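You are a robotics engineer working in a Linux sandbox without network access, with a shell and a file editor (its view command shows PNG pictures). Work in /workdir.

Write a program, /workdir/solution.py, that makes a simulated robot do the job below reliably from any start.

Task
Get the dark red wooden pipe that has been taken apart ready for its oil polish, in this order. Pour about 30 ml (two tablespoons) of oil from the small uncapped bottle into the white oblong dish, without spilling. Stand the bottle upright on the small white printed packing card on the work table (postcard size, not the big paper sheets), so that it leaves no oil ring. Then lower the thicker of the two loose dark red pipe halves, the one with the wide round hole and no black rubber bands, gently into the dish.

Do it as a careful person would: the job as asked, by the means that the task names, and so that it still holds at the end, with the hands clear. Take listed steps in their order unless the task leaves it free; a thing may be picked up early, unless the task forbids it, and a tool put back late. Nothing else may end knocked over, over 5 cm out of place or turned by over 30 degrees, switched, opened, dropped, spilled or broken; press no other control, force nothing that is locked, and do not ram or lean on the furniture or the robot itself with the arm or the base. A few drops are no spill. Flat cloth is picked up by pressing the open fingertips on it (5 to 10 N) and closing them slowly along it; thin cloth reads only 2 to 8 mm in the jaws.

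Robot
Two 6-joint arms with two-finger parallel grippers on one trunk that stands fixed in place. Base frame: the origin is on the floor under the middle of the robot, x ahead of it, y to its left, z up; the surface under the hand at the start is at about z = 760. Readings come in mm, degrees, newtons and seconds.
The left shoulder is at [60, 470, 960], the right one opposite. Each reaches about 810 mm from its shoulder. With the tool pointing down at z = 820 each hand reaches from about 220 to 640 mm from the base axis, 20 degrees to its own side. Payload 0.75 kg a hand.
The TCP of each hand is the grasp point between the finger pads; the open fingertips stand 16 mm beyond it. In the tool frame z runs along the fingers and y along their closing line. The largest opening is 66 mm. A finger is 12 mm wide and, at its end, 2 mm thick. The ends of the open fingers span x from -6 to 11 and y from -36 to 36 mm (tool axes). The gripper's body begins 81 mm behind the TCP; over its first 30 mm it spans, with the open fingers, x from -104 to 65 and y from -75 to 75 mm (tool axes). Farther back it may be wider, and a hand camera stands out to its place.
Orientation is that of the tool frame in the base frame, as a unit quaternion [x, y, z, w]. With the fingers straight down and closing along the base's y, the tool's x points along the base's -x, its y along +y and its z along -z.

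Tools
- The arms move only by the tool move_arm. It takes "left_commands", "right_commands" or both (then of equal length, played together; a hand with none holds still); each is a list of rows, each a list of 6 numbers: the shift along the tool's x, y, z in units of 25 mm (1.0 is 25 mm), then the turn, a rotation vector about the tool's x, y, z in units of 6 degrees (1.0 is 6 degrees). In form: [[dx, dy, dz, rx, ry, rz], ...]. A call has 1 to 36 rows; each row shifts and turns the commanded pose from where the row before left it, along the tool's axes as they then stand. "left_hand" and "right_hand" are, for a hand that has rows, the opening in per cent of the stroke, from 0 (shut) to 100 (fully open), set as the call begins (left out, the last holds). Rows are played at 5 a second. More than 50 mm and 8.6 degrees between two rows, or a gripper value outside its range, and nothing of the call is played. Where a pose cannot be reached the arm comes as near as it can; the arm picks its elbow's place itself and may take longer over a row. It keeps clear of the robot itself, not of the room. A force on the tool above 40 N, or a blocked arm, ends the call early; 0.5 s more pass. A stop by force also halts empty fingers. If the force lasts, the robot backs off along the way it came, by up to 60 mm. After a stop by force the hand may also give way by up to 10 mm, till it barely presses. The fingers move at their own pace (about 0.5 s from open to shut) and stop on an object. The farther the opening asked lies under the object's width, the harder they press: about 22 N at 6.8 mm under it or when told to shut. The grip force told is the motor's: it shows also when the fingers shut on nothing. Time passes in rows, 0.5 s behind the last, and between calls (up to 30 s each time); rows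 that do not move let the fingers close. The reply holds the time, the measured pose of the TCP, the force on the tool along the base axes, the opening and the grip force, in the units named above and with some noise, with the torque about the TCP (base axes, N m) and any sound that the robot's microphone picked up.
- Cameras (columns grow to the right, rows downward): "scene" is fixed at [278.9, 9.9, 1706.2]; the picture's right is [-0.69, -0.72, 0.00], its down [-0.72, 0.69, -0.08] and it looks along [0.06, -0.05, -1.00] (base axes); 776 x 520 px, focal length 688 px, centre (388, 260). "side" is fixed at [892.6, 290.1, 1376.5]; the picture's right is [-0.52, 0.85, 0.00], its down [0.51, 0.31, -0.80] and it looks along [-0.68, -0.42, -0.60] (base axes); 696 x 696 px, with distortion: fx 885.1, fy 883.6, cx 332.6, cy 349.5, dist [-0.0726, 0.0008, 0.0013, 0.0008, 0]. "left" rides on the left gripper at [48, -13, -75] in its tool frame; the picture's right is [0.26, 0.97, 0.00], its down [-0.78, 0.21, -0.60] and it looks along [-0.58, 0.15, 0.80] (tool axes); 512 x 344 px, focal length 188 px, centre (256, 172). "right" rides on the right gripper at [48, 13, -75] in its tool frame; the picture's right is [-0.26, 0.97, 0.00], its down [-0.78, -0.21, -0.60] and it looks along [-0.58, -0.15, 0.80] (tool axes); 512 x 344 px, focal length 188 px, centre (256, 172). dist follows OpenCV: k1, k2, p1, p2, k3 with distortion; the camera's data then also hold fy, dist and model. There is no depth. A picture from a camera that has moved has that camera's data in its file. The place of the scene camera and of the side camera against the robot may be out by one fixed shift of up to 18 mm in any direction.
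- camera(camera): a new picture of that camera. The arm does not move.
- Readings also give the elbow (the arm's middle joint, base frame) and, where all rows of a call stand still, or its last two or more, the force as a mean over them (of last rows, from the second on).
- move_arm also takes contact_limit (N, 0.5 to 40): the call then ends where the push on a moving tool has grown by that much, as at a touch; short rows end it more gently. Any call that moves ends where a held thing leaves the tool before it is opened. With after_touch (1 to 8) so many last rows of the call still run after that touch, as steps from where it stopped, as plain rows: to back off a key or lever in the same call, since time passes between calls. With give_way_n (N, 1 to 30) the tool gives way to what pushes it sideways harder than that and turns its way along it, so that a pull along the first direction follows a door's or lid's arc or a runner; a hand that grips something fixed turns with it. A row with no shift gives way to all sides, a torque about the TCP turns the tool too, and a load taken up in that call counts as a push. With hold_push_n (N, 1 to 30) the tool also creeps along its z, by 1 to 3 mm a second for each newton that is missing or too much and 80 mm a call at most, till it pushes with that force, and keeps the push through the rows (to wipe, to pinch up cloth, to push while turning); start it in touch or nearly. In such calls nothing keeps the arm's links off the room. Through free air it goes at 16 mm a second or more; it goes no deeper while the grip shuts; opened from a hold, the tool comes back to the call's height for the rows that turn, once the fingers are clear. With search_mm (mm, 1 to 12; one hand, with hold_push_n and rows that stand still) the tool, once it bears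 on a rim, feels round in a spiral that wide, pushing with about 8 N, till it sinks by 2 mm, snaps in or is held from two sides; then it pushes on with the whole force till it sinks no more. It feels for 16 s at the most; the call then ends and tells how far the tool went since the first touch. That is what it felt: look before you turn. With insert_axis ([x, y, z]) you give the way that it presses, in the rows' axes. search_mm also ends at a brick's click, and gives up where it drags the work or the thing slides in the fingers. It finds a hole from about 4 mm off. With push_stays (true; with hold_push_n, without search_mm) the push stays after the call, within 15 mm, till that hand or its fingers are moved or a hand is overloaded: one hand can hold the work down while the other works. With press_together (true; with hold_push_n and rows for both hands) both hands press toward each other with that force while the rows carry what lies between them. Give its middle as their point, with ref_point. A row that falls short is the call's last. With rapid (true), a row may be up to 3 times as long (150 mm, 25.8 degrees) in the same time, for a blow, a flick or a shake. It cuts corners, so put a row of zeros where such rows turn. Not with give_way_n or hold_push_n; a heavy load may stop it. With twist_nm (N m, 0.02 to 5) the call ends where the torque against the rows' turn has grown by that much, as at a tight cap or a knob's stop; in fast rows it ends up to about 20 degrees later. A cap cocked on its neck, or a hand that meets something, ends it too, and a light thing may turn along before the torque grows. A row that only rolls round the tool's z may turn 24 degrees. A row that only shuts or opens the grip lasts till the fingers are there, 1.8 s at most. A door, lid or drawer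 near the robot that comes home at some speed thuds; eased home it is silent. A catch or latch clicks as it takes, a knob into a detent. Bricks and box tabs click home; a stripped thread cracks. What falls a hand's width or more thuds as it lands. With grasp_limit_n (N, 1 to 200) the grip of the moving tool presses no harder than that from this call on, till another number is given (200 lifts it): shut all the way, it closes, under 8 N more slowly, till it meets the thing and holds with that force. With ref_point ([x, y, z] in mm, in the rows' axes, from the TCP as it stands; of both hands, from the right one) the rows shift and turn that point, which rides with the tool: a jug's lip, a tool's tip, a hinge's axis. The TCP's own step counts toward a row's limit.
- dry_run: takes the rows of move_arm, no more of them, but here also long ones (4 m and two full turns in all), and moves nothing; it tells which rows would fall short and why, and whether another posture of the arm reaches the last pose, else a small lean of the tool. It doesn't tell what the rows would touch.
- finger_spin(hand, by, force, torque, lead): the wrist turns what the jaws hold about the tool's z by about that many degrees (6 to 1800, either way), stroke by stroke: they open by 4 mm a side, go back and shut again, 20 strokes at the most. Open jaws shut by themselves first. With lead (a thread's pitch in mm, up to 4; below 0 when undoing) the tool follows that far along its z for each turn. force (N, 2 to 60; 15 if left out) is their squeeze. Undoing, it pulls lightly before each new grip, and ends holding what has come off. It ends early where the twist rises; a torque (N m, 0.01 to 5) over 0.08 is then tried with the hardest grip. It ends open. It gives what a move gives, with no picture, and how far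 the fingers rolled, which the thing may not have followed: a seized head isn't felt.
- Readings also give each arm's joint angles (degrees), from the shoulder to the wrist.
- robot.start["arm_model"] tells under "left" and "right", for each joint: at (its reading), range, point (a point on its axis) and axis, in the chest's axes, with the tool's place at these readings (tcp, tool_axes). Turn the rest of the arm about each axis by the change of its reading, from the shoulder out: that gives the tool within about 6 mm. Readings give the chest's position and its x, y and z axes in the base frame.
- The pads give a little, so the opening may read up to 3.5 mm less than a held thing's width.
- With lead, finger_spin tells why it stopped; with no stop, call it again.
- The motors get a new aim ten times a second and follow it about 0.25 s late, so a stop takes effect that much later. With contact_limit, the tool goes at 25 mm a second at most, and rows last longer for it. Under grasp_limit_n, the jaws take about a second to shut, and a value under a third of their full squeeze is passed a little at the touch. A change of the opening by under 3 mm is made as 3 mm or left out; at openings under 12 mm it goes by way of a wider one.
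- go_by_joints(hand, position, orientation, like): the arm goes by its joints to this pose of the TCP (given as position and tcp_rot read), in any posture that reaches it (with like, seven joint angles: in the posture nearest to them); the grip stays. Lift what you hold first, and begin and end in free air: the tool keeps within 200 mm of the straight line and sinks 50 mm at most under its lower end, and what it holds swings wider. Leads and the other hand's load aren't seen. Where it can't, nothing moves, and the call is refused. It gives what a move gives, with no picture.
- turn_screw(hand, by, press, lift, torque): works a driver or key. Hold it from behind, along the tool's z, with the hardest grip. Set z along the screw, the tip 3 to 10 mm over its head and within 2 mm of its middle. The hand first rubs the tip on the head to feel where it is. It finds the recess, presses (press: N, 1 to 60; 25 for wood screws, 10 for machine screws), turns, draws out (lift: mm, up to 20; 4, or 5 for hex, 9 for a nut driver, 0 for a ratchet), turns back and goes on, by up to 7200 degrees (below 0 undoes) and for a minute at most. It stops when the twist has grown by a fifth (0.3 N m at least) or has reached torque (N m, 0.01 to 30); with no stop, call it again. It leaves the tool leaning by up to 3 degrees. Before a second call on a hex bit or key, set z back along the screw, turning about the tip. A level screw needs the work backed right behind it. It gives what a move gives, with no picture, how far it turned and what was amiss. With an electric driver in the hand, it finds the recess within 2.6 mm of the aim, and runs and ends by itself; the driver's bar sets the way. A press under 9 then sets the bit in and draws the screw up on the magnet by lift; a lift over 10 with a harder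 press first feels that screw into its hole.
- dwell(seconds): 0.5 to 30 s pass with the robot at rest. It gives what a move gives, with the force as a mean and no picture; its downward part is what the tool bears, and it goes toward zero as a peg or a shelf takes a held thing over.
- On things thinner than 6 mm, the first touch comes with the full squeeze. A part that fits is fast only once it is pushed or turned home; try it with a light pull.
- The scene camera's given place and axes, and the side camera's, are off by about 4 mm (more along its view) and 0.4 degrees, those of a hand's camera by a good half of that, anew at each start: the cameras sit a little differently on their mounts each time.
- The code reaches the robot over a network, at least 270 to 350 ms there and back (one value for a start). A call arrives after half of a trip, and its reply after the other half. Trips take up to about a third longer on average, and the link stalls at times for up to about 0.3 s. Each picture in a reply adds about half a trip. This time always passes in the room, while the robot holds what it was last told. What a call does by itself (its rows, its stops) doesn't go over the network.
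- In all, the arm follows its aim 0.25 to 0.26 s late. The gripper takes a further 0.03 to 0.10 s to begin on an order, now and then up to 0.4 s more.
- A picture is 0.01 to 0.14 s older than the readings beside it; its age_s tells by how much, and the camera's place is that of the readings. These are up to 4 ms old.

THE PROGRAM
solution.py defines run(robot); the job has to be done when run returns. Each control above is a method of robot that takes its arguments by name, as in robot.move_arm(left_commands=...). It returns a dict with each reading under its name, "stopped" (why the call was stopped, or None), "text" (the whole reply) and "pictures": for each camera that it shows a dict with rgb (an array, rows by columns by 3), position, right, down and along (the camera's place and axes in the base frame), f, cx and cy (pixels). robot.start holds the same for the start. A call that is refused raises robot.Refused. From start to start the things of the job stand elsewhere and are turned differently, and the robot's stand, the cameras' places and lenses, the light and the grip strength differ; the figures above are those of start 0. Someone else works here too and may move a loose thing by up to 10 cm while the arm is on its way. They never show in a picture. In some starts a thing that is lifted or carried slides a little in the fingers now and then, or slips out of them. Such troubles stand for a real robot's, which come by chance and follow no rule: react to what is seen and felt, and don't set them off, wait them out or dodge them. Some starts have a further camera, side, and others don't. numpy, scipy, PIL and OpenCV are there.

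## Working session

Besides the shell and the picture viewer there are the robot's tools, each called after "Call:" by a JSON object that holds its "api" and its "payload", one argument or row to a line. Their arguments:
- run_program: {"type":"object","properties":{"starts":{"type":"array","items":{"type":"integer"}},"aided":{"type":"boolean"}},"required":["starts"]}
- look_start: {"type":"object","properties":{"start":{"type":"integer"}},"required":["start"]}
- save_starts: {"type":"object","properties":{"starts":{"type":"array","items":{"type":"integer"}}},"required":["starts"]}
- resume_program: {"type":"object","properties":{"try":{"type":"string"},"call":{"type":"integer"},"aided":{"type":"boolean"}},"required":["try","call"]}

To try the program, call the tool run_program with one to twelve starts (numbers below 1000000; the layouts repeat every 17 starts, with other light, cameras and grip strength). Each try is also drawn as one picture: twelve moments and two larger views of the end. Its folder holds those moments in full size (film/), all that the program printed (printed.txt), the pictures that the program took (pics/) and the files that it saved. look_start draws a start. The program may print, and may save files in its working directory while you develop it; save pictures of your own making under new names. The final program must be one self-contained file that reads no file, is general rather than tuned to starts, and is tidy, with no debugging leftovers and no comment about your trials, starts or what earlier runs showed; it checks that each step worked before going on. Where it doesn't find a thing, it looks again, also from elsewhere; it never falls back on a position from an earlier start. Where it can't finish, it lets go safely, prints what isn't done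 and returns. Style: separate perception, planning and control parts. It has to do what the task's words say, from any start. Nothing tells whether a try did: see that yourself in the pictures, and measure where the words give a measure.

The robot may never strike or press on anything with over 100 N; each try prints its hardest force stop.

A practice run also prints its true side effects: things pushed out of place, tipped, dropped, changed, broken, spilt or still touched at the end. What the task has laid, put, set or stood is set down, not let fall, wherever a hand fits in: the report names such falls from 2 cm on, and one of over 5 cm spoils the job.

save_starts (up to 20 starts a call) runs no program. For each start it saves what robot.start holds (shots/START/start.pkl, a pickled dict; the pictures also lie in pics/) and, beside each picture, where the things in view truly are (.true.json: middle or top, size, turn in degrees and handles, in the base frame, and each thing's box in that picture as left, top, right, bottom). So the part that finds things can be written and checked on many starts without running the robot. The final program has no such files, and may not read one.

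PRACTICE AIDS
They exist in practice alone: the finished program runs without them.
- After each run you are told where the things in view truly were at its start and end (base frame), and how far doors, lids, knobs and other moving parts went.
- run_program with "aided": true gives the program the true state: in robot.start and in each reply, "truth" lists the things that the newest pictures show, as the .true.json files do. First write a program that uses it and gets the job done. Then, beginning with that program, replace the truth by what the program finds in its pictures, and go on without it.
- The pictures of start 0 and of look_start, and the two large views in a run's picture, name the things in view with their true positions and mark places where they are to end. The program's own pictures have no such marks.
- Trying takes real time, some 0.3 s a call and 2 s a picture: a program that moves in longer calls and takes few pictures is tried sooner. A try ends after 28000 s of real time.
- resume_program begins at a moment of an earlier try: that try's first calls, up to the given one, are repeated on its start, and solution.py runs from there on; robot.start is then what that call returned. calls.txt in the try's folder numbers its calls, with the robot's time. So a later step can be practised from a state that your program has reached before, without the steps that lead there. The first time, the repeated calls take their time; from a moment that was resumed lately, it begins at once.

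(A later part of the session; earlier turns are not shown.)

Call:
{"api": "run_program", "payload": {
  "starts": [401,402,403,404,405,406,407,408,409,410,411,412]
}}

```text
start 401: the program ran to its end; ended at 268 s after 157 calls; force stops 0; side effects: none; picture: runs/040_start401/film.png
truly, at the start (base frame, mm): bottle of mineral oil middle [379.0, -66.0, 821.0], turned -38.0 degrees; oblong dish middle [449.0, 112.0, 768.0], turned 92.0 degrees; packing card middle [465.0, -110.0, 761.0], turned -90.0 degrees; padauk pipe bowl middle [310.0, 90.0, 777.0], turned -90.0 degrees; blue polishing cloth middle [398.0, 87.0, 772.0], its own corners [[428.0, 68.0, 767.0], [417.0, 115.0, 770.0], [372.0, 105.0, 764.0], [378.0, 58.0, 767.0]], 93% lying open; padauk pipe stem middle [426.0, 145.0, 775.0], turned -94.0 degrees; pat of beeswax middle [458.0, 194.0, 768.0], turned 55.0 degrees; lid middle [490.0, -250.0, 767.0], turned -90.0 degrees; bloodwood pipe stem middle [629.0, 237.0, 794.0], turned -27.0 degrees; rubber ring middle [630.0, 220.0, 785.0]; bloodwood pipe bowl middle [629.0, 237.0, 778.0], turned -27.0 degrees; walnut pipe stem middle [691.0, 213.0, 795.0], turned -35.0 degrees; rubber ring middle [690.0, 197.0, 785.0]
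truly, at the end (base frame, mm): bottle of mineral oil middle [464.0, -110.0, 823.0], turned -49.0 degrees; oblong dish middle [449.0, 112.0, 768.0], turned 92.0 degrees; packing card middle [465.0, -110.0, 761.0], turned -90.0 degrees; padauk pipe bowl middle [465.0, 77.0, 782.0], turned 2.0 degrees; lid middle [490.0, -250.0, 767.0], turned -90.0 degrees; pat of beeswax middle [458.0, 194.0, 768.0], turned 55.0 degrees; padauk pipe stem middle [426.0, 145.0, 775.0], turned -94.0 degrees; bloodwood pipe stem middle [629.0, 237.0, 794.0], turned -27.0 degrees; blue polishing cloth middle [398.0, 87.0, 771.0], its own corners [[428.0, 68.0, 766.0], [416.0, 115.0, 766.0], [373.0, 105.0, 764.0], [380.0, 58.0, 767.0]], 90% lying open; bloodwood pipe bowl middle [629.0, 237.0, 778.0], turned -27.0 degrees; rubber ring middle [630.0, 220.0, 785.0]; bar of buffing compound middle [670.0, -390.0, 771.0], turned -76.0 degrees
The dish holds about 30 ml of oil.
The job is done.

start 402: the program ran to its end; ended at 326 s after 186 calls; force stops 0; side effects: none; picture: runs/040_start402/film.png
truly, at the start (base frame, mm): bottle of mineral oil middle [285.0, -69.0, 821.0], turned -159.0 degrees; oblong dish middle [403.0, 95.0, 768.0], turned 86.0 degrees; packing card middle [399.0, -117.0, 761.0], turned -5.0 degrees; padauk pipe bowl middle [260.0, 40.0, 777.0], turned -90.0 degrees; padauk pipe stem middle [384.0, 131.0, 775.0], turned -100.0 degrees; pat of beeswax middle [421.0, 176.0, 768.0], turned 49.0 degrees; blue polishing cloth middle [349.0, 76.0, 772.0], its own corners [[377.0, 53.0, 767.0], [372.0, 102.0, 770.0], [325.0, 97.0, 764.0], [327.0, 49.0, 767.0]], 94% lying open; bloodwood pipe stem middle [579.0, 187.0, 794.0], turned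 -27.0 degrees; rubber ring middle [580.0, 170.0, 785.0]; bloodwood pipe bowl middle [579.0, 187.0, 778.0], turned -27.0 degrees; lid middle [440.0, -300.0, 767.0], turned -90.0 degrees; walnut pipe stem middle [641.0, 163.0, 795.0], turned -35.0 degrees; rubber ring middle [640.0, 147.0, 785.0]; walnut pipe bowl middle [641.0, 163.0, 779.0], turned -35.0 degrees; paper towel middle [615.0, -15.0, 760.0], its own corners [[475.0, 235.0, 761.0], [475.0, -265.0, 762.0], [755.0, -265.0, 763.0], [755.0, 235.0, 760.0]], 100% lying open; order list middle [656.0, 218.0, 761.0], its own corners [[510.0, 317.0, 760.0], [524.0, 102.0, 761.0], [802.0, 119.0, 760.0], [788.0, 335.0, 760.0]], 100% lying open
truly, at the end (base frame, mm): bottle of mineral oil middle [400.0, -116.0, 823.0], turned 150.0 degrees; oblong dish middle [403.0, 95.0, 768.0], turned 86.0 degrees; packing card middle [399.0, -117.0, 761.0], turned -5.0 degrees; padauk pipe bowl middle [404.0, 30.0, 782.0], turned -49.0 degrees; lid middle [440.0, -300.0, 767.0], turned -90.0 degrees; pat of beeswax middle [421.0, 176.0, 768.0], turned 49.0 degrees; padauk pipe stem middle [384.0, 131.0, 775.0], turned -100.0 degrees; bar of buffing compound middle [620.0, -440.0, 771.0], turned -76.0 degrees; lid middle [635.0, -325.0, 780.0], turned -78.0 degrees; bloodwood pipe stem middle [579.0, 187.0, 794.0], turned -27.0 degrees; tin of paste wax middle [635.0, -325.0, 770.0], turned -78.0 degrees; left eye shield of the buffer middle [752.0, -450.0, 954.0], turned to -0.0 degrees (shut 0.0, open 95.0); bloodwood pipe bowl middle [579.0, 187.0, 778.0], turned -27.0 degrees; rubber ring middle [580.0, 170.0, 785.0]; blue polishing cloth middle [350.0, 76.0, 771.0], its own corners [[377.0, 53.0, 766.0], [371.0, 102.0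, 766.0], [327.0, 97.0, 764.0], [328.0, 49.0, 767.0]], 91% lying open; yellow rag middle [601.0, -586.0, 762.0], its own corners [[531.0, -533.0, 762.0], [546.0, -654.0, 761.0], [667.0, -635.0, 765.0], [648.0, -517.0, 763.0]], 95% lying open
truly, parts that move: left eye shield of the buffer turns from 0 (shut) to 95 (open) degrees: -0 at the start, -0 to -0 on the way, -0 at the end
Trying again, as the dish is no longer where it was.
The dish holds about 31 ml of oil.
The job is done.

start 403: the program ran to its end; ended at 287 s after 163 calls; force stops 0; side effects: none; picture: runs/040_start403/film.png
truly, at the start (base frame, mm): bottle of mineral oil middle [295.0, -150.0, 821.0], turned -90.0 degrees; oblong dish middle [385.0, 60.0, 768.0], turned -90.0 degrees; packing card middle [415.0, -160.0, 761.0], turned -90.0 degrees; padauk pipe bowl middle [260.0, 40.0, 777.0], turned -90.0 degrees; blue polishing cloth middle [437.0, 82.0, 772.0], its own corners [[408.0, 103.0, 767.0], [417.0, 55.0, 770.0], [463.0, 63.0, 764.0], [458.0, 111.0, 767.0]], 94% lying open; pat of beeswax middle [372.0, -22.0, 768.0], turned -127.0 degrees; padauk pipe stem middle [407.0, 25.0, 775.0], turned 84.0 degrees; bloodwood pipe stem middle [579.0, 187.0, 794.0], turned -27.0 degrees; rubber ring middle [580.0, 170.0, 785.0]; bloodwood pipe bowl middle [579.0, 187.0, 778.0], turned -27.0 degrees; lid middle [440.0, -300.0, 767.0], turned -90.0 degrees; walnut pipe stem middle [641.0, 163.0, 795.0], turned -35.0 degrees; rubber ring middle [640.0, 147.0, 785.0]; walnut pipe bowl middle [641.0, 163.0, 779.0], turned -35.0 degrees; order list middle [656.0, 218.0, 761.0], its own corners [[510.0, 317.0, 760.0], [524.0, 102.0, 761.0], [802.0, 119.0, 760.0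], [788.0, 335.0, 760.0]], 100% lying open; maple pipe stem middle [686.0, 144.0, 794.0], turned -28.0 degrees
truly, at the end (base frame, mm): bottle of mineral oil middle [415.0, -160.0, 823.0], turned -134.0 degrees; oblong dish middle [385.0, 60.0, 768.0], turned -90.0 degrees; packing card middle [415.0, -160.0, 761.0], turned -90.0 degrees; padauk pipe bowl middle [380.0, 131.0, 782.0], turned 150.0 degrees; lid middle [440.0, -300.0, 767.0], turned -90.0 degrees; bar of buffing compound middle [620.0, -440.0, 771.0], turned -76.0 degrees; bloodwood pipe stem middle [579.0, 187.0, 794.0], turned -27.0 degrees; lid middle [635.0, -325.0, 780.0], turned -78.0 degrees; bloodwood pipe bowl middle [579.0, 187.0, 778.0], turned -27.0 degrees; rubber ring middle [580.0, 170.0, 785.0]; tin of paste wax middle [635.0, -325.0, 770.0], turned -78.0 degrees; oak pipe stem middle [665.0, 425.0, 776.0], turned 7.0 degrees; left eye shield of the buffer middle [752.0, -450.0, 954.0], turned to -0.0 degrees (shut 0.0, open 95.0); blue polishing cloth middle [437.0, 82.0, 771.0], its own corners [[408.0, 103.0, 766.0], [418.0, 55.0, 766.0], [461.0, 63.0, 763.0], [457.0, 111.0, 767.0]], 91% lying open; oak pipe bowl middle [677.0, 475.0, 782.0], turned 3.0 degrees; yellow rag middle [601.0, -586.0, 762.0], its own corners [[531.0, -533.0, 762.0], [546.0, -654.0, 761.0], [667.0, -635.0, 765.0], [648.0, -517.0, 763.0]], 95% lying open
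truly, parts that move: left eye shield of the buffer turns from 0 (shut) to 95 (open) degrees: -0 at the start, -0 to -0 on the way, -0 at the end
The dish holds about 30 ml of oil.
The job is done.

start 404: the program ran to its end; ended at 263 s after 160 calls; force stops 0; side effects: none; picture: runs/040_start404/film.png
truly, at the start (base frame, mm): bottle of mineral oil middle [363.0, -163.0, 821.0], turned -30.0 degrees; oblong dish middle [435.0, 10.0, 768.0], turned -90.0 degrees; packing card middle [454.0, -179.0, 761.0], turned -90.0 degrees; padauk pipe bowl middle [324.0, 54.0, 777.0], turned 151.0 degrees; padauk pipe stem middle [457.0, -24.0, 775.0], turned 84.0 degrees; blue polishing cloth middle [487.0, 32.0, 772.0], its own corners [[458.0, 53.0, 767.0], [467.0, 5.0, 770.0], [513.0, 13.0, 764.0], [508.0, 61.0, 767.0]], 94% lying open; pat of beeswax middle [422.0, -72.0, 768.0], turned -127.0 degrees; lid middle [490.0, -350.0, 767.0], turned -90.0 degrees; bloodwood pipe stem middle [629.0, 137.0, 794.0], turned -27.0 degrees
truly, at the end (base frame, mm): bottle of mineral oil middle [451.0, -182.0, 823.0], turned -38.0 degrees; oblong dish middle [435.0, 10.0, 768.0], turned -90.0 degrees; packing card middle [454.0, -179.0, 761.0], turned -90.0 degrees; padauk pipe bowl middle [429.0, 73.0, 782.0], turned 1.0 degrees; lid middle [490.0, -350.0, 767.0], turned -90.0 degrees; lid middle [685.0, -375.0, 780.0], turned -78.0 degrees; pat of beeswax middle [422.0, -72.0, 768.0], turned -127.0 degrees
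The dish holds about 31 ml of oil.
The job is done.

start 405: the program ran to its end; ended at 260 s after 152 calls; force stops 0; side effects: none; picture: runs/040_start405/film.png
truly, at the start (base frame, mm): bottle of mineral oil middle [340.0, -125.0, 821.0], turned -69.0 degrees; oblong dish middle [426.0, 92.0, 768.0], turned 86.0 degrees; packing card middle [433.0, -136.0, 761.0], turned -77.0 degrees; padauk pipe bowl middle [310.0, 90.0, 777.0], turned -90.0 degrees; blue polishing cloth middle [372.0, 73.0, 772.0], its own corners [[400.0, 50.0, 767.0], [395.0, 99.0, 770.0], [348.0, 94.0, 764.0], [350.0, 45.0, 767.0]], 93% lying open; padauk pipe stem middle [406.0, 128.0, 775.0], turned -100.0 degrees; lid middle [490.0, -250.0, 767.0], turned -90.0 degrees; pat of beeswax middle [444.0, 173.0, 768.0], turned 49.0 degrees
truly, at the end (base frame, mm): bottle of mineral oil middle [433.0, -136.0, 823.0], turned -91.0 degrees; oblong dish middle [426.0, 92.0, 768.0], turned 86.0 degrees; packing card middle [433.0, -136.0, 761.0], turned -77.0 degrees; padauk pipe bowl middle [438.0, 61.0, 782.0], turned -4.0 degrees; lid middle [490.0, -250.0, 767.0], turned -90.0 degrees; pat of beeswax middle [444.0, 173.0, 768.0], turned 49.0 degrees; padauk pipe stem middle [406.0, 128.0, 775.0], turned -100.0 degrees; blue polishing cloth middle [373.0, 73.0, 771.0], its own corners [[400.0, 50.0, 766.0], [394.0, 99.0, 766.0], [350.0, 93.0, 763.0], [351.0, 45.0, 767.0]], 91% lying open; bloodwood pipe bowl middle [629.0, 237.0, 778.0], turned -27.0 degrees; bar of buffing compound middle [670.0, -390.0, 771.0], turned -76.0 degrees
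The dish holds about 31 ml of oil.
The job is done.

start 406: the program ran to its end; ended at 264 s after 159 calls; force stops 0; side effects: none; picture: runs/040_start406/film.png
truly, at the start (base frame, mm): bottle of mineral oil middle [328.0, -99.0, 821.0], turned 62.0 degrees; oblong dish middle [426.0, 106.0, 768.0], turned -87.0 degrees; packing card middle [439.0, -102.0, 761.0], turned 100.0 degrees; padauk pipe bowl middle [302.0, 130.0, 777.0], turned 68.0 degrees; pat of beeswax middle [417.0, 24.0, 768.0], turned -125.0 degrees; padauk pipe stem middle [449.0, 73.0, 775.0], turned 86.0 degrees; blue polishing cloth middle [477.0, 131.0, 772.0], its own corners [[447.0, 150.0, 767.0], [458.0, 103.0, 770.0], [503.0, 113.0, 764.0], [497.0, 160.0, 767.0]], 94% lying open; lid middle [490.0, -250.0, 767.0], turned -90.0 degrees; bloodwood pipe stem middle [629.0, 237.0, 794.0], turned -27.0 degrees; rubber ring middle [630.0, 220.0, 785.0]; bloodwood pipe bowl middle [629.0, 237.0, 778.0], turned -27.0 degrees; walnut pipe stem middle [691.0, 213.0, 795.0], turned -35.0 degrees; walnut pipe bowl middle [691.0, 213.0, 779.0], turned -35.0 degrees; order list middle [706.0, 268.0, 761.0], its own corners [[560.0, 367.0, 760.0], [574.0, 152.0, 761.0], [852.0, 170.0, 760.0], [838.0, 385.0, 760.0]], 100% lying open; paper towel middle [665.0, 35.0, 760.0], its own corners [[525.0, 285.0, 761.0], [525.0, -215.0, 762.0], [805.0, -215.0, 763.0], [805.0, 285.0, 760.0]], 100% lying open; maple pipe stem middle [736.0, 195.0, 794.0], turned -28.0 degrees
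truly, at the end (base frame, mm): bottle of mineral oil middle [439.0, -101.0, 823.0], turned 38.0 degrees; oblong dish middle [426.0, 106.0, 768.0], turned -87.0 degrees; packing card middle [439.0, -102.0, 761.0], turned 100.0 degrees; padauk pipe bowl middle [420.0, 170.0, 782.0], turned 2.0 degrees; lid middle [490.0, -250.0, 767.0], turned -90.0 degrees; blue polishing cloth middle [477.0, 131.0, 771.0], its own corners [[447.0, 150.0, 766.0], [459.0, 103.0, 766.0], [502.0, 113.0, 763.0], [495.0, 161.0, 767.0]], 91% lying open; bloodwood pipe stem middle [629.0, 237.0, 794.0], turned -27.0 degrees; bloodwood pipe bowl middle [629.0, 237.0, 778.0], turned -27.0 degrees; rubber ring middle [630.0, 220.0, 785.0]; bar of buffing compound middle [670.0, -390.0, 771.0], turned -76.0 degrees; padauk pipe stem middle [449.0, 73.0, 775.0], turned 86.0 degrees
The dish holds about 31 ml of oil.
The job is done.

start 407: the program ran to its end; ended at 272 s after 156 calls; force stops 0; side effects: none; picture: runs/040_start407/film.png
truly, at the start (base frame, mm): bottle of mineral oil middle [338.0, -104.0, 821.0], turned 23.0 degrees; oblong dish middle [435.0, 110.0, 768.0], turned -90.0 degrees; packing card middle [457.0, -107.0, 761.0], turned -57.0 degrees; padauk pipe bowl middle [302.0, 181.0, 777.0], turned -102.0 degrees; pat of beeswax middle [422.0, 28.0, 768.0], turned -127.0 degrees; lid middle [490.0, -250.0, 767.0], turned -90.0 degrees; blue polishing cloth middle [487.0, 132.0, 772.0], its own corners [[458.0, 153.0, 767.0], [467.0, 105.0, 770.0], [513.0, 113.0, 764.0], [508.0, 161.0, 767.0]], 94% lying open; padauk pipe stem middle [457.0, 75.0, 775.0], turned 84.0 degrees; bloodwood pipe stem middle [629.0, 237.0, 794.0], turned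 -27.0 degrees; rubber ring middle [630.0, 220.0, 785.0]; bloodwood pipe bowl middle [629.0, 237.0, 778.0], turned -27.0 degrees; walnut pipe stem middle [691.0, 213.0, 795.0], turned -35.0 degrees
truly, at the end (base frame, mm): bottle of mineral oil middle [456.0, -109.0, 823.0], turned 2.0 degrees; oblong dish middle [435.0, 110.0, 768.0], turned -90.0 degrees; packing card middle [457.0, -107.0, 761.0], turned -57.0 degrees; padauk pipe bowl middle [433.0, 176.0, 782.0], turned 120.0 degrees; lid middle [490.0, -250.0, 767.0], turned -90.0 degrees; blue polishing cloth middle [487.0, 132.0, 771.0], its own corners [[458.0, 153.0, 766.0], [468.0, 105.0, 766.0], [511.0, 113.0, 763.0], [507.0, 161.0, 767.0]], 91% lying open; bloodwood pipe stem middle [629.0, 237.0, 794.0], turned -27.0 degrees; bloodwood pipe bowl middle [629.0, 237.0, 778.0], turned -27.0 degrees; bar of buffing compound middle [670.0, -390.0, 771.0], turned -76.0 degrees; rubber ring middle [630.0, 220.0, 785.0]; padauk pipe stem middle [457.0, 76.0, 775.0], turned 84.0 degrees
The dish holds about 30 ml of oil.
The job is done.

start 408: the program ran to its end; ended at 262 s after 163 calls; force stops 0; side effects: none; picture: runs/040_start408/film.png
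truly, at the start (base frame, mm): bottle of mineral oil middle [369.0, -146.0, 821.0], turned -111.0 degrees; oblong dish middle [494.0, 74.0, 768.0], turned 97.0 degrees; packing card middle [477.0, -131.0, 761.0], turned -72.0 degrees; padauk pipe bowl middle [360.0, 40.0, 777.0], turned -90.0 degrees; blue polishing cloth middle [445.0, 46.0, 772.0], its own corners [[476.0, 28.0, 767.0], [462.0, 75.0, 770.0], [417.0, 62.0, 764.0], [427.0, 15.0, 767.0]], 95% lying open; padauk pipe stem middle [468.0, 106.0, 775.0], turned -90.0 degrees; lid middle [540.0, -300.0, 767.0], turned -90.0 degrees; pat of beeswax middle [497.0, 157.0, 768.0], turned 59.0 degrees
truly, at the end (base frame, mm): bottle of mineral oil middle [466.0, -182.0, 823.0], turned -119.0 degrees; oblong dish middle [494.0, 74.0, 768.0], turned 96.0 degrees; packing card middle [465.0, -181.0, 761.0], turned -77.0 degrees; padauk pipe bowl middle [509.0, 8.0, 782.0], turned -38.0 degrees; lid middle [540.0, -300.0, 767.0], turned -90.0 degrees; pat of beeswax middle [497.0, 157.0, 768.0], turned 59.0 degrees; padauk pipe stem middle [468.0, 106.0, 775.0], turned -90.0 degrees
The dish holds about 31 ml of oil.
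Trying again, as the card is not seen where it was.
The job is done.

start 409: the program ran to its end; ended at 270 s after 159 calls; force stops 0; side effects: none; picture: runs/040_start409/film.png
truly, at the start (base frame, mm): bottle of mineral oil middle [348.0, -78.0, 821.0], turned -72.0 degrees; oblong dish middle [402.0, 112.0, 768.0], turned -90.0 degrees; packing card middle [455.0, -76.0, 761.0], turned 2.0 degrees; padauk pipe bowl middle [310.0, 90.0, 777.0], turned -90.0 degrees; pat of beeswax middle [389.0, 30.0, 768.0], turned -128.0 degrees; padauk pipe stem middle [424.0, 77.0, 775.0], turned 83.0 degrees; lid middle [490.0, -250.0, 767.0], turned -90.0 degrees; blue polishing cloth middle [454.0, 134.0, 772.0], its own corners [[425.0, 155.0, 767.0], [434.0, 107.0, 770.0], [480.0, 115.0, 764.0], [475.0, 163.0, 767.0]], 93% lying open; paper towel middle [665.0, 35.0, 760.0], its own corners [[525.0, 285.0, 761.0], [525.0, -215.0, 762.0], [805.0, -215.0, 763.0], [805.0, 285.0, 760.0]], 100% lying open; bloodwood pipe stem middle [629.0, 237.0, 794.0], turned -27.0 degrees; lid middle [685.0, -275.0, 780.0], turned -78.0 degrees
truly, at the end (base frame, mm): bottle of mineral oil middle [454.0, -78.0, 823.0], turned -80.0 degrees; oblong dish middle [402.0, 112.0, 768.0], turned -90.0 degrees; packing card middle [455.0, -76.0, 761.0], turned 3.0 degrees; padauk pipe bowl middle [399.0, 179.0, 782.0], turned 150.0 degrees; lid middle [490.0, -250.0, 767.0], turned -90.0 degrees; blue polishing cloth middle [454.0, 134.0, 771.0], its own corners [[425.0, 155.0, 766.0], [435.0, 107.0, 766.0], [478.0, 115.0, 763.0], [474.0, 163.0, 767.0]], 90% lying open; bloodwood pipe stem middle [629.0, 237.0, 794.0], turned -27.0 degrees; padauk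 pipe stem middle [424.0, 77.0, 775.0], turned 83.0 degrees; rubber ring middle [643.0, 246.0, 785.0]; bloodwood pipe bowl middle [629.0, 237.0, 778.0], turned -27.0 degrees; bar of buffing compound middle [670.0, -390.0, 771.0], turned -76.0 degrees
The dish holds about 31 ml of oil.
The job is done.

start 410: the program ran to its end; ended at 247 s after 148 calls; force stops 0; side effects: none; picture: runs/040_start410/film.png
truly, at the start (base frame, mm): bottle of mineral oil middle [396.0, -61.0, 821.0], turned 159.0 degrees; oblong dish middle [435.0, 110.0, 768.0], turned -90.0 degrees; packing card middle [479.0, -111.0, 761.0], turned -84.0 degrees; padauk pipe bowl middle [303.0, 154.0, 777.0], turned 161.0 degrees; bloodwood pipe stem middle [629.0, 237.0, 794.0], turned -27.0 degrees; blue polishing cloth middle [487.0, 132.0, 772.0], its own corners [[458.0, 153.0, 767.0], [467.0, 105.0, 770.0], [513.0, 113.0, 764.0], [508.0, 161.0, 767.0]], 94% lying open; pat of beeswax middle [422.0, 28.0, 768.0], turned -127.0 degrees; bloodwood pipe bowl middle [629.0, 237.0, 778.0], turned -27.0 degrees; padauk pipe stem middle [457.0, 76.0, 775.0], turned 84.0 degrees; lid middle [490.0, -250.0, 767.0], turned -90.0 degrees; walnut pipe stem middle [691.0, 213.0, 795.0], turned -35.0 degrees; walnut pipe bowl middle [691.0, 213.0, 779.0], turned -35.0 degrees; order list middle [706.0, 268.0, 761.0], its own corners [[560.0, 367.0, 760.0], [574.0, 152.0, 761.0], [852.0, 170.0, 760.0], [838.0, 385.0, 760.0]], 100% lying open; maple pipe stem middle [736.0, 195.0, 794.0], turned -28.0 degrees; oak pipe stem middle [715.0, 475.0, 776.0], turned 7.0 degrees; rosewood pipe stem middle [781.0, 167.0, 794.0], turned -88.0 degrees
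truly, at the end (base frame, mm): bottle of mineral oil middle [478.0, -112.0, 823.0], turned 149.0 degrees; oblong dish middle [435.0, 110.0, 768.0], turned -90.0 degrees; packing card middle [479.0, -111.0, 761.0], turned -83.0 degrees; padauk pipe bowl middle [431.0, 175.0, 782.0], turned 136.0 degrees; lid middle [490.0, -250.0, 767.0], turned -90.0 degrees; blue polishing cloth middle [487.0, 133.0, 771.0], its own corners [[458.0, 153.0, 766.0], [468.0, 105.0, 766.0], [511.0, 113.0, 764.0], [507.0, 161.0, 767.0]], 91% lying open; padauk pipe stem middle [457.0, 76.0, 775.0], turned 84.0 degrees
The dish holds about 30 ml of oil.
The job is done.

start 411: the program ran to its end; ended at 279 s after 160 calls; force stops 0; side effects: none; picture: runs/040_start411/film.png
truly, at the start (base frame, mm): bottle of mineral oil middle [395.0, -150.0, 821.0], turned -90.0 degrees; oblong dish middle [485.0, 60.0, 768.0], turned -90.0 degrees; packing card middle [515.0, -160.0, 761.0], turned -90.0 degrees; padauk pipe bowl middle [360.0, 40.0, 777.0], turned -90.0 degrees; lid middle [540.0, -300.0, 767.0], turned -90.0 degrees; pat of beeswax middle [472.0, -22.0, 768.0], turned -127.0 degrees; padauk pipe stem middle [507.0, 26.0, 775.0], turned 84.0 degrees; blue polishing cloth middle [537.0, 82.0, 772.0], its own corners [[508.0, 103.0, 767.0], [517.0, 55.0, 770.0], [563.0, 63.0, 764.0], [558.0, 111.0, 767.0]], 94% lying open; bloodwood pipe stem middle [679.0, 187.0, 794.0], turned -27.0 degrees; bloodwood pipe bowl middle [679.0, 187.0, 778.0], turned -27.0 degrees; lid middle [735.0, -325.0, 780.0], turned -78.0 degrees
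truly, at the end (base frame, mm): bottle of mineral oil middle [519.0, -158.0, 823.0], turned -101.0 degrees; oblong dish middle [485.0, 60.0, 768.0], turned -90.0 degrees; packing card middle [515.0, -160.0, 761.0], turned -90.0 degrees; padauk pipe bowl middle [478.0, 124.0, 782.0], turned 165.0 degrees; lid middle [540.0, -300.0, 767.0], turned -90.0 degrees
The dish holds about 30 ml of oil.
The job is done.

start 412: the program ran to its end; ended at 277 s after 161 calls; force stops 0; side effects: none; picture: runs/040_start412/film.png
truly, at the start (base frame, mm): bottle of mineral oil middle [295.0, -150.0, 821.0], turned -90.0 degrees; oblong dish middle [385.0, 60.0, 768.0], turned -90.0 degrees; packing card middle [415.0, -160.0, 761.0], turned -90.0 degrees; padauk pipe bowl middle [260.0, 40.0, 777.0], turned -90.0 degrees; blue polishing cloth middle [437.0, 82.0, 772.0], its own corners [[408.0, 103.0, 767.0], [417.0, 55.0, 770.0], [463.0, 63.0, 764.0], [458.0, 111.0, 767.0]], 94% lying open; padauk pipe stem middle [407.0, 26.0, 775.0], turned 84.0 degrees; pat of beeswax middle [372.0, -22.0, 768.0], turned -127.0 degrees; bloodwood pipe stem middle [579.0, 187.0, 794.0], turned -27.0 degrees; rubber ring middle [580.0, 170.0, 785.0]; bloodwood pipe bowl middle [579.0, 187.0, 778.0], turned -27.0 degrees; lid middle [440.0, -300.0, 767.0], turned -90.0 degrees; walnut pipe stem middle [641.0, 163.0, 795.0], turned -35.0 degrees; rubber ring middle [640.0, 147.0, 785.0]; walnut pipe bowl middle [641.0, 163.0, 779.0], turned -35.0 degrees
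truly, at the end (base frame, mm): bottle of mineral oil middle [419.0, -160.0, 823.0], turned -137.0 degrees; oblong dish middle [385.0, 60.0, 768.0], turned -90.0 degrees; packing card middle [415.0, -160.0, 761.0], turned -90.0 degrees; padauk pipe bowl middle [383.0, 125.0, 782.0], turned 150.0 degrees; lid middle [440.0, -300.0, 767.0], turned -90.0 degrees; bar of buffing compound middle [620.0, -440.0, 771.0], turned -76.0 degrees; bloodwood pipe stem middle [579.0, 187.0, 794.0], turned -27.0 degrees; lid middle [635.0, -325.0, 780.0], turned -78.0 degrees; tin of paste wax middle [635.0, -325.0, 770.0], turned -78.0 degrees; bloodwood pipe bowl middle [579.0, 187.0, 778.0], turned -27.0 degrees; rubber ring middle [580.0, 170.0, 785.0]; left eye shield of the buffer middle [752.0, -450.0, 954.0], turned to -0.0 degrees (shut 0.0, open 95.0); blue polishing cloth middle [437.0, 82.0, 771.0], its own corners [[408.0, 103.0, 766.0], [418.0, 55.0, 766.0], [461.0, 63.0, 763.0], [457.0, 111.0, 767.0]], 91% lying open; yellow rag middle [601.0, -586.0, 762.0], its own corners [[531.0, -532.0, 762.0], [546.0, -654.0, 761.0], [667.0, -635.0, 765.0], [649.0, -517.0, 763.0]], 95% lying open
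truly, parts that move: left eye shield of the buffer turns from 0 (shut) to 95 (open) degrees: -0 at the start, -0 to -0 on the way, -0 at the end
The dish holds about 31 ml of oil.
The job is done.
```

```bash
cd /workdir && ls; cat build.sh; wc -l src/*.py; ls runs | tail -15; grep -v "^oil\|^nudge\|^roll\|^amounts\|^watch" runs/040_start402/dbg.txt | cut -c1-200 | head -120; cat runs/040_start402/printed.txt
```

```text
__pycache__
build.sh
dev
pics
runs
shots
solution.py
src
start0
viz
#!/bin/bash
cd /workdir; cat src/[a-d]_*.py > solution.py
if [ "$1" = dev ]; then cat dev/tail.py >> solution.py; fi
python3 -m py_compile solution.py
  189 src/a_base.py
  718 src/b_perception.py
  342 src/c_planning.py
  483 src/d_control.py
 1732 total
039_start394
039_start395
039_start398
040_start401
040_start402
040_start403
040_start404
040_start405
040_start406
040_start407
040_start408
040_start409
040_start410
040_start411
040_start412
follow: 1 l t=2.8 p=[340.4 398.7 298.1] lack=[-0.4  0.7  1.9] 0.4d q=[ 14. -13. 105.   0.  89.   0.] F=[13.0, -4.5, 3.8] w=65.9
follow: 1 r t=6.2 p=[ 339.7 -399.9  298.3] lack=[0.3 0.3 1.7] 0.8d q=[ 14. -13. 104.   1.  89.  -1.] F=[12.6, 4.0, 6.2] w=65.9
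discover: bottle scene True
discover: bowl scene True [1.5s]
discover: dish scene True [1.5s]
discover: card scene True [1.7s]
follow: 1 l t=18.2 p=[308.9  64.2 221.8] lack=[-0.5 -1.1  1.5] 0.9d q=[ 59.  21.  76.  -0.  78. -30.] F=[-8.1, 14.8, -2.9] w=65.9
observe: #9 left bottle+[281.4 -76.1] bowl+[256.   33.8] dish+[399.9  89.7] card+[ 395.7 -123.6] off=[-1.4 -0.3  0.6  5.9 -0.4  1.3] z=760.3
follow: 1 l t=22.7 p=[248.5 128.7 184.6] lack=[-1.4 -2.4  1.7] 1.1d q=[ 61.  -6. 125.  -1.  31.  30.] F=[6.6, -12.7, 0.0] w=65.9
observe: #11 left bottle+[282.7 -74.9] bowl+[257.5  35.4] dish+[401.6  91.2] card+[ 397.1 -122.4] off=[-1.5 -0.4  0.8  5.5 -0.6  1.4] z=760.1
follow: 1 l t=27.4 p=[339.4 399.1 298.3] lack=[0.6 0.3 1.9] 0.3d q=[ 14. -13. 105.   0.  89.  -0.] F=[1.2, -1.0, -8.1] w=65.9
follow: 1 r t=30.9 p=[306.5 -70.3 223.5] lack=[ 0.2  2.1 -0.3] 0.4d q=[58. 20. 78.  0. 78. 30.] F=[-9.0, -15.6, -4.3] w=65.9
observe: #14 right bottle+[284.6 -73.1] bowl+[259.2  37. ] dish+[403.2  92.9] card+[ 399.  -120.4] off=[ 0.3 -0.3  0.4 -2.   0.2  1.3] z=760.2
follow: 1 r t=35.3 p=[ 270.  -159.1  183.9] lack=[ 1.6 -0.3 -0.5] 0.4d q=[ 56.  -8. 128.  -0.  31. -29.] F=[7.0, 12.9, 0.7] w=65.9
observe: #16 right bottle+[285.2 -73.2] bowl+[259.7  36.7] dish. card+[ 399.7 -120.6] off=[ 0.3 -0.3  0.2 -2.   0.5  1.1] z=760.2
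follow: 1 r t=40.1 p=[ 339.1 -399.5  297.5] lack=[ 0.9 -0.1  2.7] 1.1d q=[ 14. -14. 105.   1.  88.  -1.] F=[-0.2, 0.3, -10.2] w=65.9
observe: #18 scene bottle+[285.1 -73.3] bowl+[259.6  36.6] dish+[403.5  92.6] card+[ 399.6 -120.8] z=760.2
observe: #19 scene bottle+[285.1 -73.4] bowl+[259.6  36.5] dish+[403.4  92.5] card+[ 399.6 -120.8] z=760.2
bottle_grip: right pitch 30 gap 31
follow: 1 r t=49.5 p=[ 296.7 -156.5  122.7] lack=[-2.2 -0.4 -2. ] 0.5d q=[ 29.  14. 134. -88. -53.  37.] F=[1.9, 1.6, 5.4] w=65.9
observe: #21 scene bottle+[285.1 -73.4] bowl+[259.6  36.4] dish+[403.3  92.4] card+[ 399.5 -120.9] z=760.2
observe: #22 right bottle+[284.9 -73.6] bowl. dish. card. off=[ 0.3 -0.1  0.5 -2.1  0.1  1.2] z=760.0
follow: 3 r t=54.0 p=[ 289.3 -113.5   87.6] lack=[ 0.1 -0.5 -2.1] 0.6d q=[ 37.  23. 130. -78. -50.  31.] F=[-7.8, -7.9, 5.9] w=65.9
observe: #24 scene bottle+[284.9 -73.6] bowl+[259.5  36.2] dish+[403.1  92.1] card+[ 399.4 -121.2] z=760.0
observe: #25 right bottle+[284.6 -73.7] bowl. dish. card. off=[ 0.4 -0.2  0.5 -2.2  0.1  1.4] z=760.0
follow: 2 r t=58.2 p=[285.7 -80.8  61.2] lack=[-0.2 -0.6 -2.3] 0.6d q=[ 41.  30. 125. -71. -49.  28.] F=[-6.8, -8.7, 7.9] w=65.9
observe: #27 scene bottle+[284.6 -73.7] bowl+[259.2  36.1] dish+[402.9  91.9] card+[ 399.1 -121.4] z=760.0
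observe: #28 right bottle+[284.9 -73.4] bowl. dish. card. off=[ 0.4 -0.3  0.6 -2.2  0.4  1.4] z=759.9
grip: right 0 w=43.7 g=30.5
follow: #31 bottle True slide=[-0.1 -1.4  0.4] [-0.  -0.   0.1]
observe: #31 right bowl. dish. card. off=[ 0.4 -0.3  0.5 -2.1  0.4  1.3] z=760.0
follow: 3 r t=68.0 p=[286.2 -67.3 102.9] lack=[-0.8 -1.9 -2.5] 0.6d q=[ 43.  23. 124. -76. -45.  37.] F=[2.8, 1.4, -10.3] w=43.7
follow: #33 bottle True slide=[-0.  -1.4  0.5] [-0.  -0.3  0. ]
observe: #33 right bowl. dish. card. off=[ 0.4 -0.3  0.5 -2.1  0.3  1.3] z=760.1
pour: [-61.  -4.   4.] side -1 pitch 18 h 88 view [328.4 162.6 893.6] [5.4s]
follow: 1 l t=78.0 p=[329.  164.4 133.8] lack=[-0.6 -1.8 -0.2] 0.3d q=[ 49.   2. 130.  -1.  14.  46.] F=[2.3, -0.8, 7.0] w=65.9
observe: #35 left bowl. dish+[403.4  92.2] card+[ 399.4 -121.1] off=[-2.  -0.4  0.8  5.5 -0.5  1.3] z=760.0
observe: #36 scene dish+[403.4  92.2] z=760.0
follow: 1 r t=95.4 p=[405.4  32.6 109.3] lack=[-0.5  1.6  1.4] 0.5d q=[ 55.  34.  98.  -1. -11.   0.] F=[-9.9, -14.4, 1.7] w=43.7
follow: #48 bottle True slide=[ 0.  -1.3  0.7] [ 0.  -0.6 -0.1]
observe: #48 right bowl. dish. card. off=[ 0.4 -0.2  0.4 -2.   0.3  1.3] z=760.1
observe: #49 scene bowl+[259.7  36.4] dish. card. z=760.1
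follow: #50 bottle True slide=[ 0.  -1.3  0.7] [ 0.1 -0.8 -0.2]
observe: #50 right bowl. dish. card. off=[ 0.4 -0.2  0.5 -2.   0.3  1.3] z=760.1
observe: #51 left bowl. dish+[403.4  92.1] card+[ 399.4 -121.3] off=[-2.  -0.4  0.7  5.5 -0.5  1.3] z=760.1
follow: 5 r t=107.2 p=[467.1  20.3  94.5] lack=[ 2.8 -0.7  3.7] 1.0d q=[ 50.  43.  95.  -0. -29. -77.] F=[-10.1, -10.7, 6.3] w=43.7
follow: #53 bottle True slide=[ 0.1 -1.3  0.7] [ 0.  -0.9 -0.1]
observe: #53 right bowl. dish. card. off=[ 0.4 -0.2  0.4 -2.   0.3  1.3] z=760.1
observe: #55 scene dish. z=760.1
observe: #56 left dishX off=[-2.  -0.4  0.7  5.5 -0.5  1.2] z=760.1
follow: 4 r t=115.8 p=[404.1  32.9 107.3] lack=[0.8 1.1 3.7] 0.6d q=[ 56.  34.  98.   0. -10.  -1.] F=[8.1, 12.7, -10.6] w=43.7
follow: #59 bottle True slide=[ 0.1 -1.3  0.8] [ 0.1 -1.1 -0.2]
observe: #59 right bowl. card. off=[ 0.4 -0.2  0.4 -2.   0.3  1.3] z=760.2
follow: 5 l t=122.9 p=[290.3 208.2 230.5] lack=[ 0.4 -0.1  1.9] 0.3d q=[ 49. -19. 130.  -1.  35.  47.] F=[2.7, -0.5, -9.4] w=65.9
follow: 1 l t=126.0 p=[339.4 399.3 299.7] lack=[0.6 0.1 0.5] 0.6d q=[ 14. -14. 105.   0.  89.  -0.] F=[-10.0, 1.6, -7.5] w=65.9
follow: 1 r t=133.1 p=[ 399.6 -117.7  101.7] lack=[ 1.7 -0.9  1.2] 0.4d q=[ 46.  20. 127.  -0. -26.  -0.] F=[9.5, 11.0, -10.0] w=43.7
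observe: #67 scene bowl+[259.6  36.4] card+[ 399.3 -121.3] z=760.2
discover: dish scene True [1.7s]
pour: [-61.  -4.   4.] side -1 pitch 18 h 88 view [328.7 162.6 893.7] [5.1s]
follow: 1 l t=144.9 p=[330.2 164.8 134.8] lack=[-1.5 -2.3 -1.1] 0.1d q=[ 48.   2. 130.   1.  14.  44.] F=[0.6, -1.4, 7.1] w=65.9
observe: #70 left bowl. card+[ 399.4 -121. ] dish+[403.5  92.5] off=[-2.  -0.4  0.7  5.6 -0.5  1.1] z=760.0
observe: #71 scene dish+[403.5  92.5] z=760.0
follow: 1 r t=154.4 p=[405.3  32.7 108.6] lack=[-0.5  1.5  2.4] 0.5d q=[ 55.  34.  98.  -0. -10.  -0.] F=[-10.0, -13.1, 3.3] w=43.7
follow: #78 bottle True slide=[ 0.1 -1.2  0.9] [ 0.1 -1.1 -0.2]
observe: #78 right bowl. card. dish. off=[ 0.4 -0.2  0.4 -2.   0.3  1.4] z=760.0
observe: #79 scene bowl+[259.6  36.6] card. dish. z=760.0
follow: #80 bottle True slide=[ 0.1 -1.2  0.9] [ 0.1 -1.2 -0.2]
observe: #80 right bowl. card. dish. off=[ 0.4 -0.2  0.4 -2.   0.3  1.4] z=760.0
observe: #81 left bowl. card+[ 399.2 -121.1] dish+[403.5  92.4] off=[-2.  -0.4  0.7  5.6 -0.5  1.1] z=760.0
follow: 5 r t=166.1 p=[467.8  21.   95. ] lack=[ 2.2 -0.5  3.3] 0.8d q=[ 50.  43.  95.  -0. -29. -77.] F=[-8.3, -9.7, 5.6] w=43.7
follow: #83 bottle True slide=[ 0.2 -1.2  0.9] [ 0.1 -1.3 -0.2]
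observe: #83 right bowl. card. dish. off=[ 0.4 -0.2  0.4 -2.   0.3  1.4] z=760.1
observe: #84 scene dish. z=760.1
observe: #85 left dish+[403.5  92.4] off=[-2.  -0.4  0.7  5.6 -0.5  1.1] z=760.1
observe: #87 scene dish. z=760.1
observe: #88 left dish+[403.5  92.4] off=[-2.  -0.4  0.7  5.6 -0.5  1.1] z=760.1
observe: #90 scene dish. z=760.1
observe: #91 left dish+[403.5  92.4] off=[-2.  -0.4  0.7  5.6 -0.5  1.1] z=760.1
observe: #93 scene dish. z=760.1
observe: #94 left dish+[403.5  92.4] off=[-2.  -0.4  0.7  5.6 -0.5  1.1] z=760.1
observe: #96 scene dish. z=760.1
observe: #97 left dish+[403.5  92.4] off=[-2.  -0.4  0.7  5.6 -0.5  1.1] z=760.1
observe: #99 scene dish. z=760.1
observe: #100 left dish+[403.5  92.4] off=[-2.  -0.4  0.7  5.6 -0.5  1.1] z=760.1
observe: #102 scene dish. z=760.1
observe: #103 left dish+[403.5  92.4] off=[-2.  -0.4  0.7  5.6 -0.5  1.1] z=760.1
observe: #105 scene dish. z=760.1
observe: #106 left dish+[403.5  92.4] off=[-2.  -0.4  0.7  5.6 -0.5  1.1] z=760.1
observe: #108 scene dish. z=760.1
observe: #109 left dish. off=[-2.  -0.4  0.7  5.6 -0.5  1.1] z=760.1
observe: #111 scene dish. z=760.1
observe: #112 left dish. off=[-2.  -0.4  0.7  5.6 -0.5  1.1] z=760.1
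observe: #114 scene dish. z=760.1
observe: #115 left dish. off=[-2.  -0.4  0.7  5.6 -0.5  1.1] z=760.1
observe: #117 scene dish. z=760.1
observe: #118 left dish. off=[-2.  -0.4  0.7  5.6 -0.5  1.1] z=760.1
observe: #120 scene dish. z=760.1
observe: #121 left dish+[403.5  92.4] off=[-2.  -0.4  0.7  5.6 -0.5  1.1] z=760.1
observe: #123 scene dish. z=760.1
observe: #124 left dish+[403.5  92.4] off=[-2.  -0.4  0.7  5.6 -0.5  1.1] z=760.1
follow: 4 r t=213.1 p=[404.5  33.2 107.7] lack=[0.4 0.9 3.4] 0.3d q=[ 56.  34.  98.   1. -10.  -1.] F=[9.9, 14.9, -8.4] w=43.5
follow: #127 bottle True slide=[ 0.1 -1.2  0.9] [ 0.1 -1.3 -0.2]
observe: #127 right bowl. card. dish. off=[ 0.4 -0.2  0.4 -2.   0.3  1.4] z=760.1
follow: 5 l t=220.7 p=[289.9 209.2 231.1] lack=[ 1.4 -0.8  1.9] 0.3d q=[ 49. -20. 130.   0.  35.  45.] F=[1.0, -2.3, -10.1] w=65.9
follow: 1 l t=223.7 p=[340.  399.5 298.6] lack=[-0.  -0.1  1.4] 0.7d q=[ 14. -13. 105.   1.  88.  -0.] F=[-10.3, 2.3, -7.3] w=65.9
follow: 1 r t=230.8 p=[ 398.8 -117.7  102.5] lack=[ 2.4 -0.7  0.3] 0.7d q=[ 46.  20. 127.  -0. -25.   0.] F=[6.9, 9.4, -8.3] w=43.5
observe: #135 scene dish+[403.5  92.4] z=760.1
follow: 1 r t=232.9 p=[ 398.8 -118.   102.7] lack=[ 2.4 -0.4  0.1] 0.6d q=[ 46.  20. 127.  -0. -25.   0.] F=[5.6, 7.6, -7.9] w=43.5
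observe: #137 scene bowl+[259.6  36.7] card+[ 399.2 -121.1] dish+[403.4  92.4] z=760.1
follow: #138 bottle True slide=[ 0.1 -1.2  0.9] [ 0.1 -1.4 -0.2]
observe: #138 right bowl. card. dish+[403.2  91.9] off=[ 0.5 -0.3  0.3 -2.   0.7  1.2] z=759.8
follow: #139 bottle True slide=[-0.1 -0.9  1.2] [ 0.1 -1.3 -0.2]
observe: #139 right bowl. card. dish. off=[ 0.5 -0.3  0.3 -2.   0.7  1.2] z=759.8
follow: #141 bottle True slide=[-0.1 -0.9  1.2] [ 0.1 -1.3 -0.2]
observe: #141 right bowl. card+[ 398.9 -121.5] dish. off=[ 0.5 -0.3  0.3 -2.   0.7  1.4] z=759.8
grip: right 66.0 w=65.6 g=0.2
follow: 5 r t=257.5 p=[ 342.1 -177.4  126.2] lack=[ 0.6 -2.7 -2.5] 0.6d q=[ 46.   6. 145.   0. -31.   0.] F=[6.9, 9.2, -10.9] w=65.6
follow: 1 r t=262.7 p=[ 338.7 -397.8  297. ] lack=[ 1.3 -1.8  2.8] 1.0d q=[ 14. -14. 105.   1.  88.  -1.] F=[0.3, 1.0, -8.8] w=65.6
observe: #153 scene bowl+[259.6  36.2] card+[ 399.1 -121.6] dish+[403.3  91.8] bottle+[ 400.6 -120.5] z=759.8
observe: #154 scene bowl+[259.6  36.3] card+[ 399.1 -121.6] dish+[403.3  91.8] bottle+[ 400.6 -120.5] z=759.8
Trying again, as the dish is no longer where it was.
The dish holds about 31 ml of oil.
The job is done.
```

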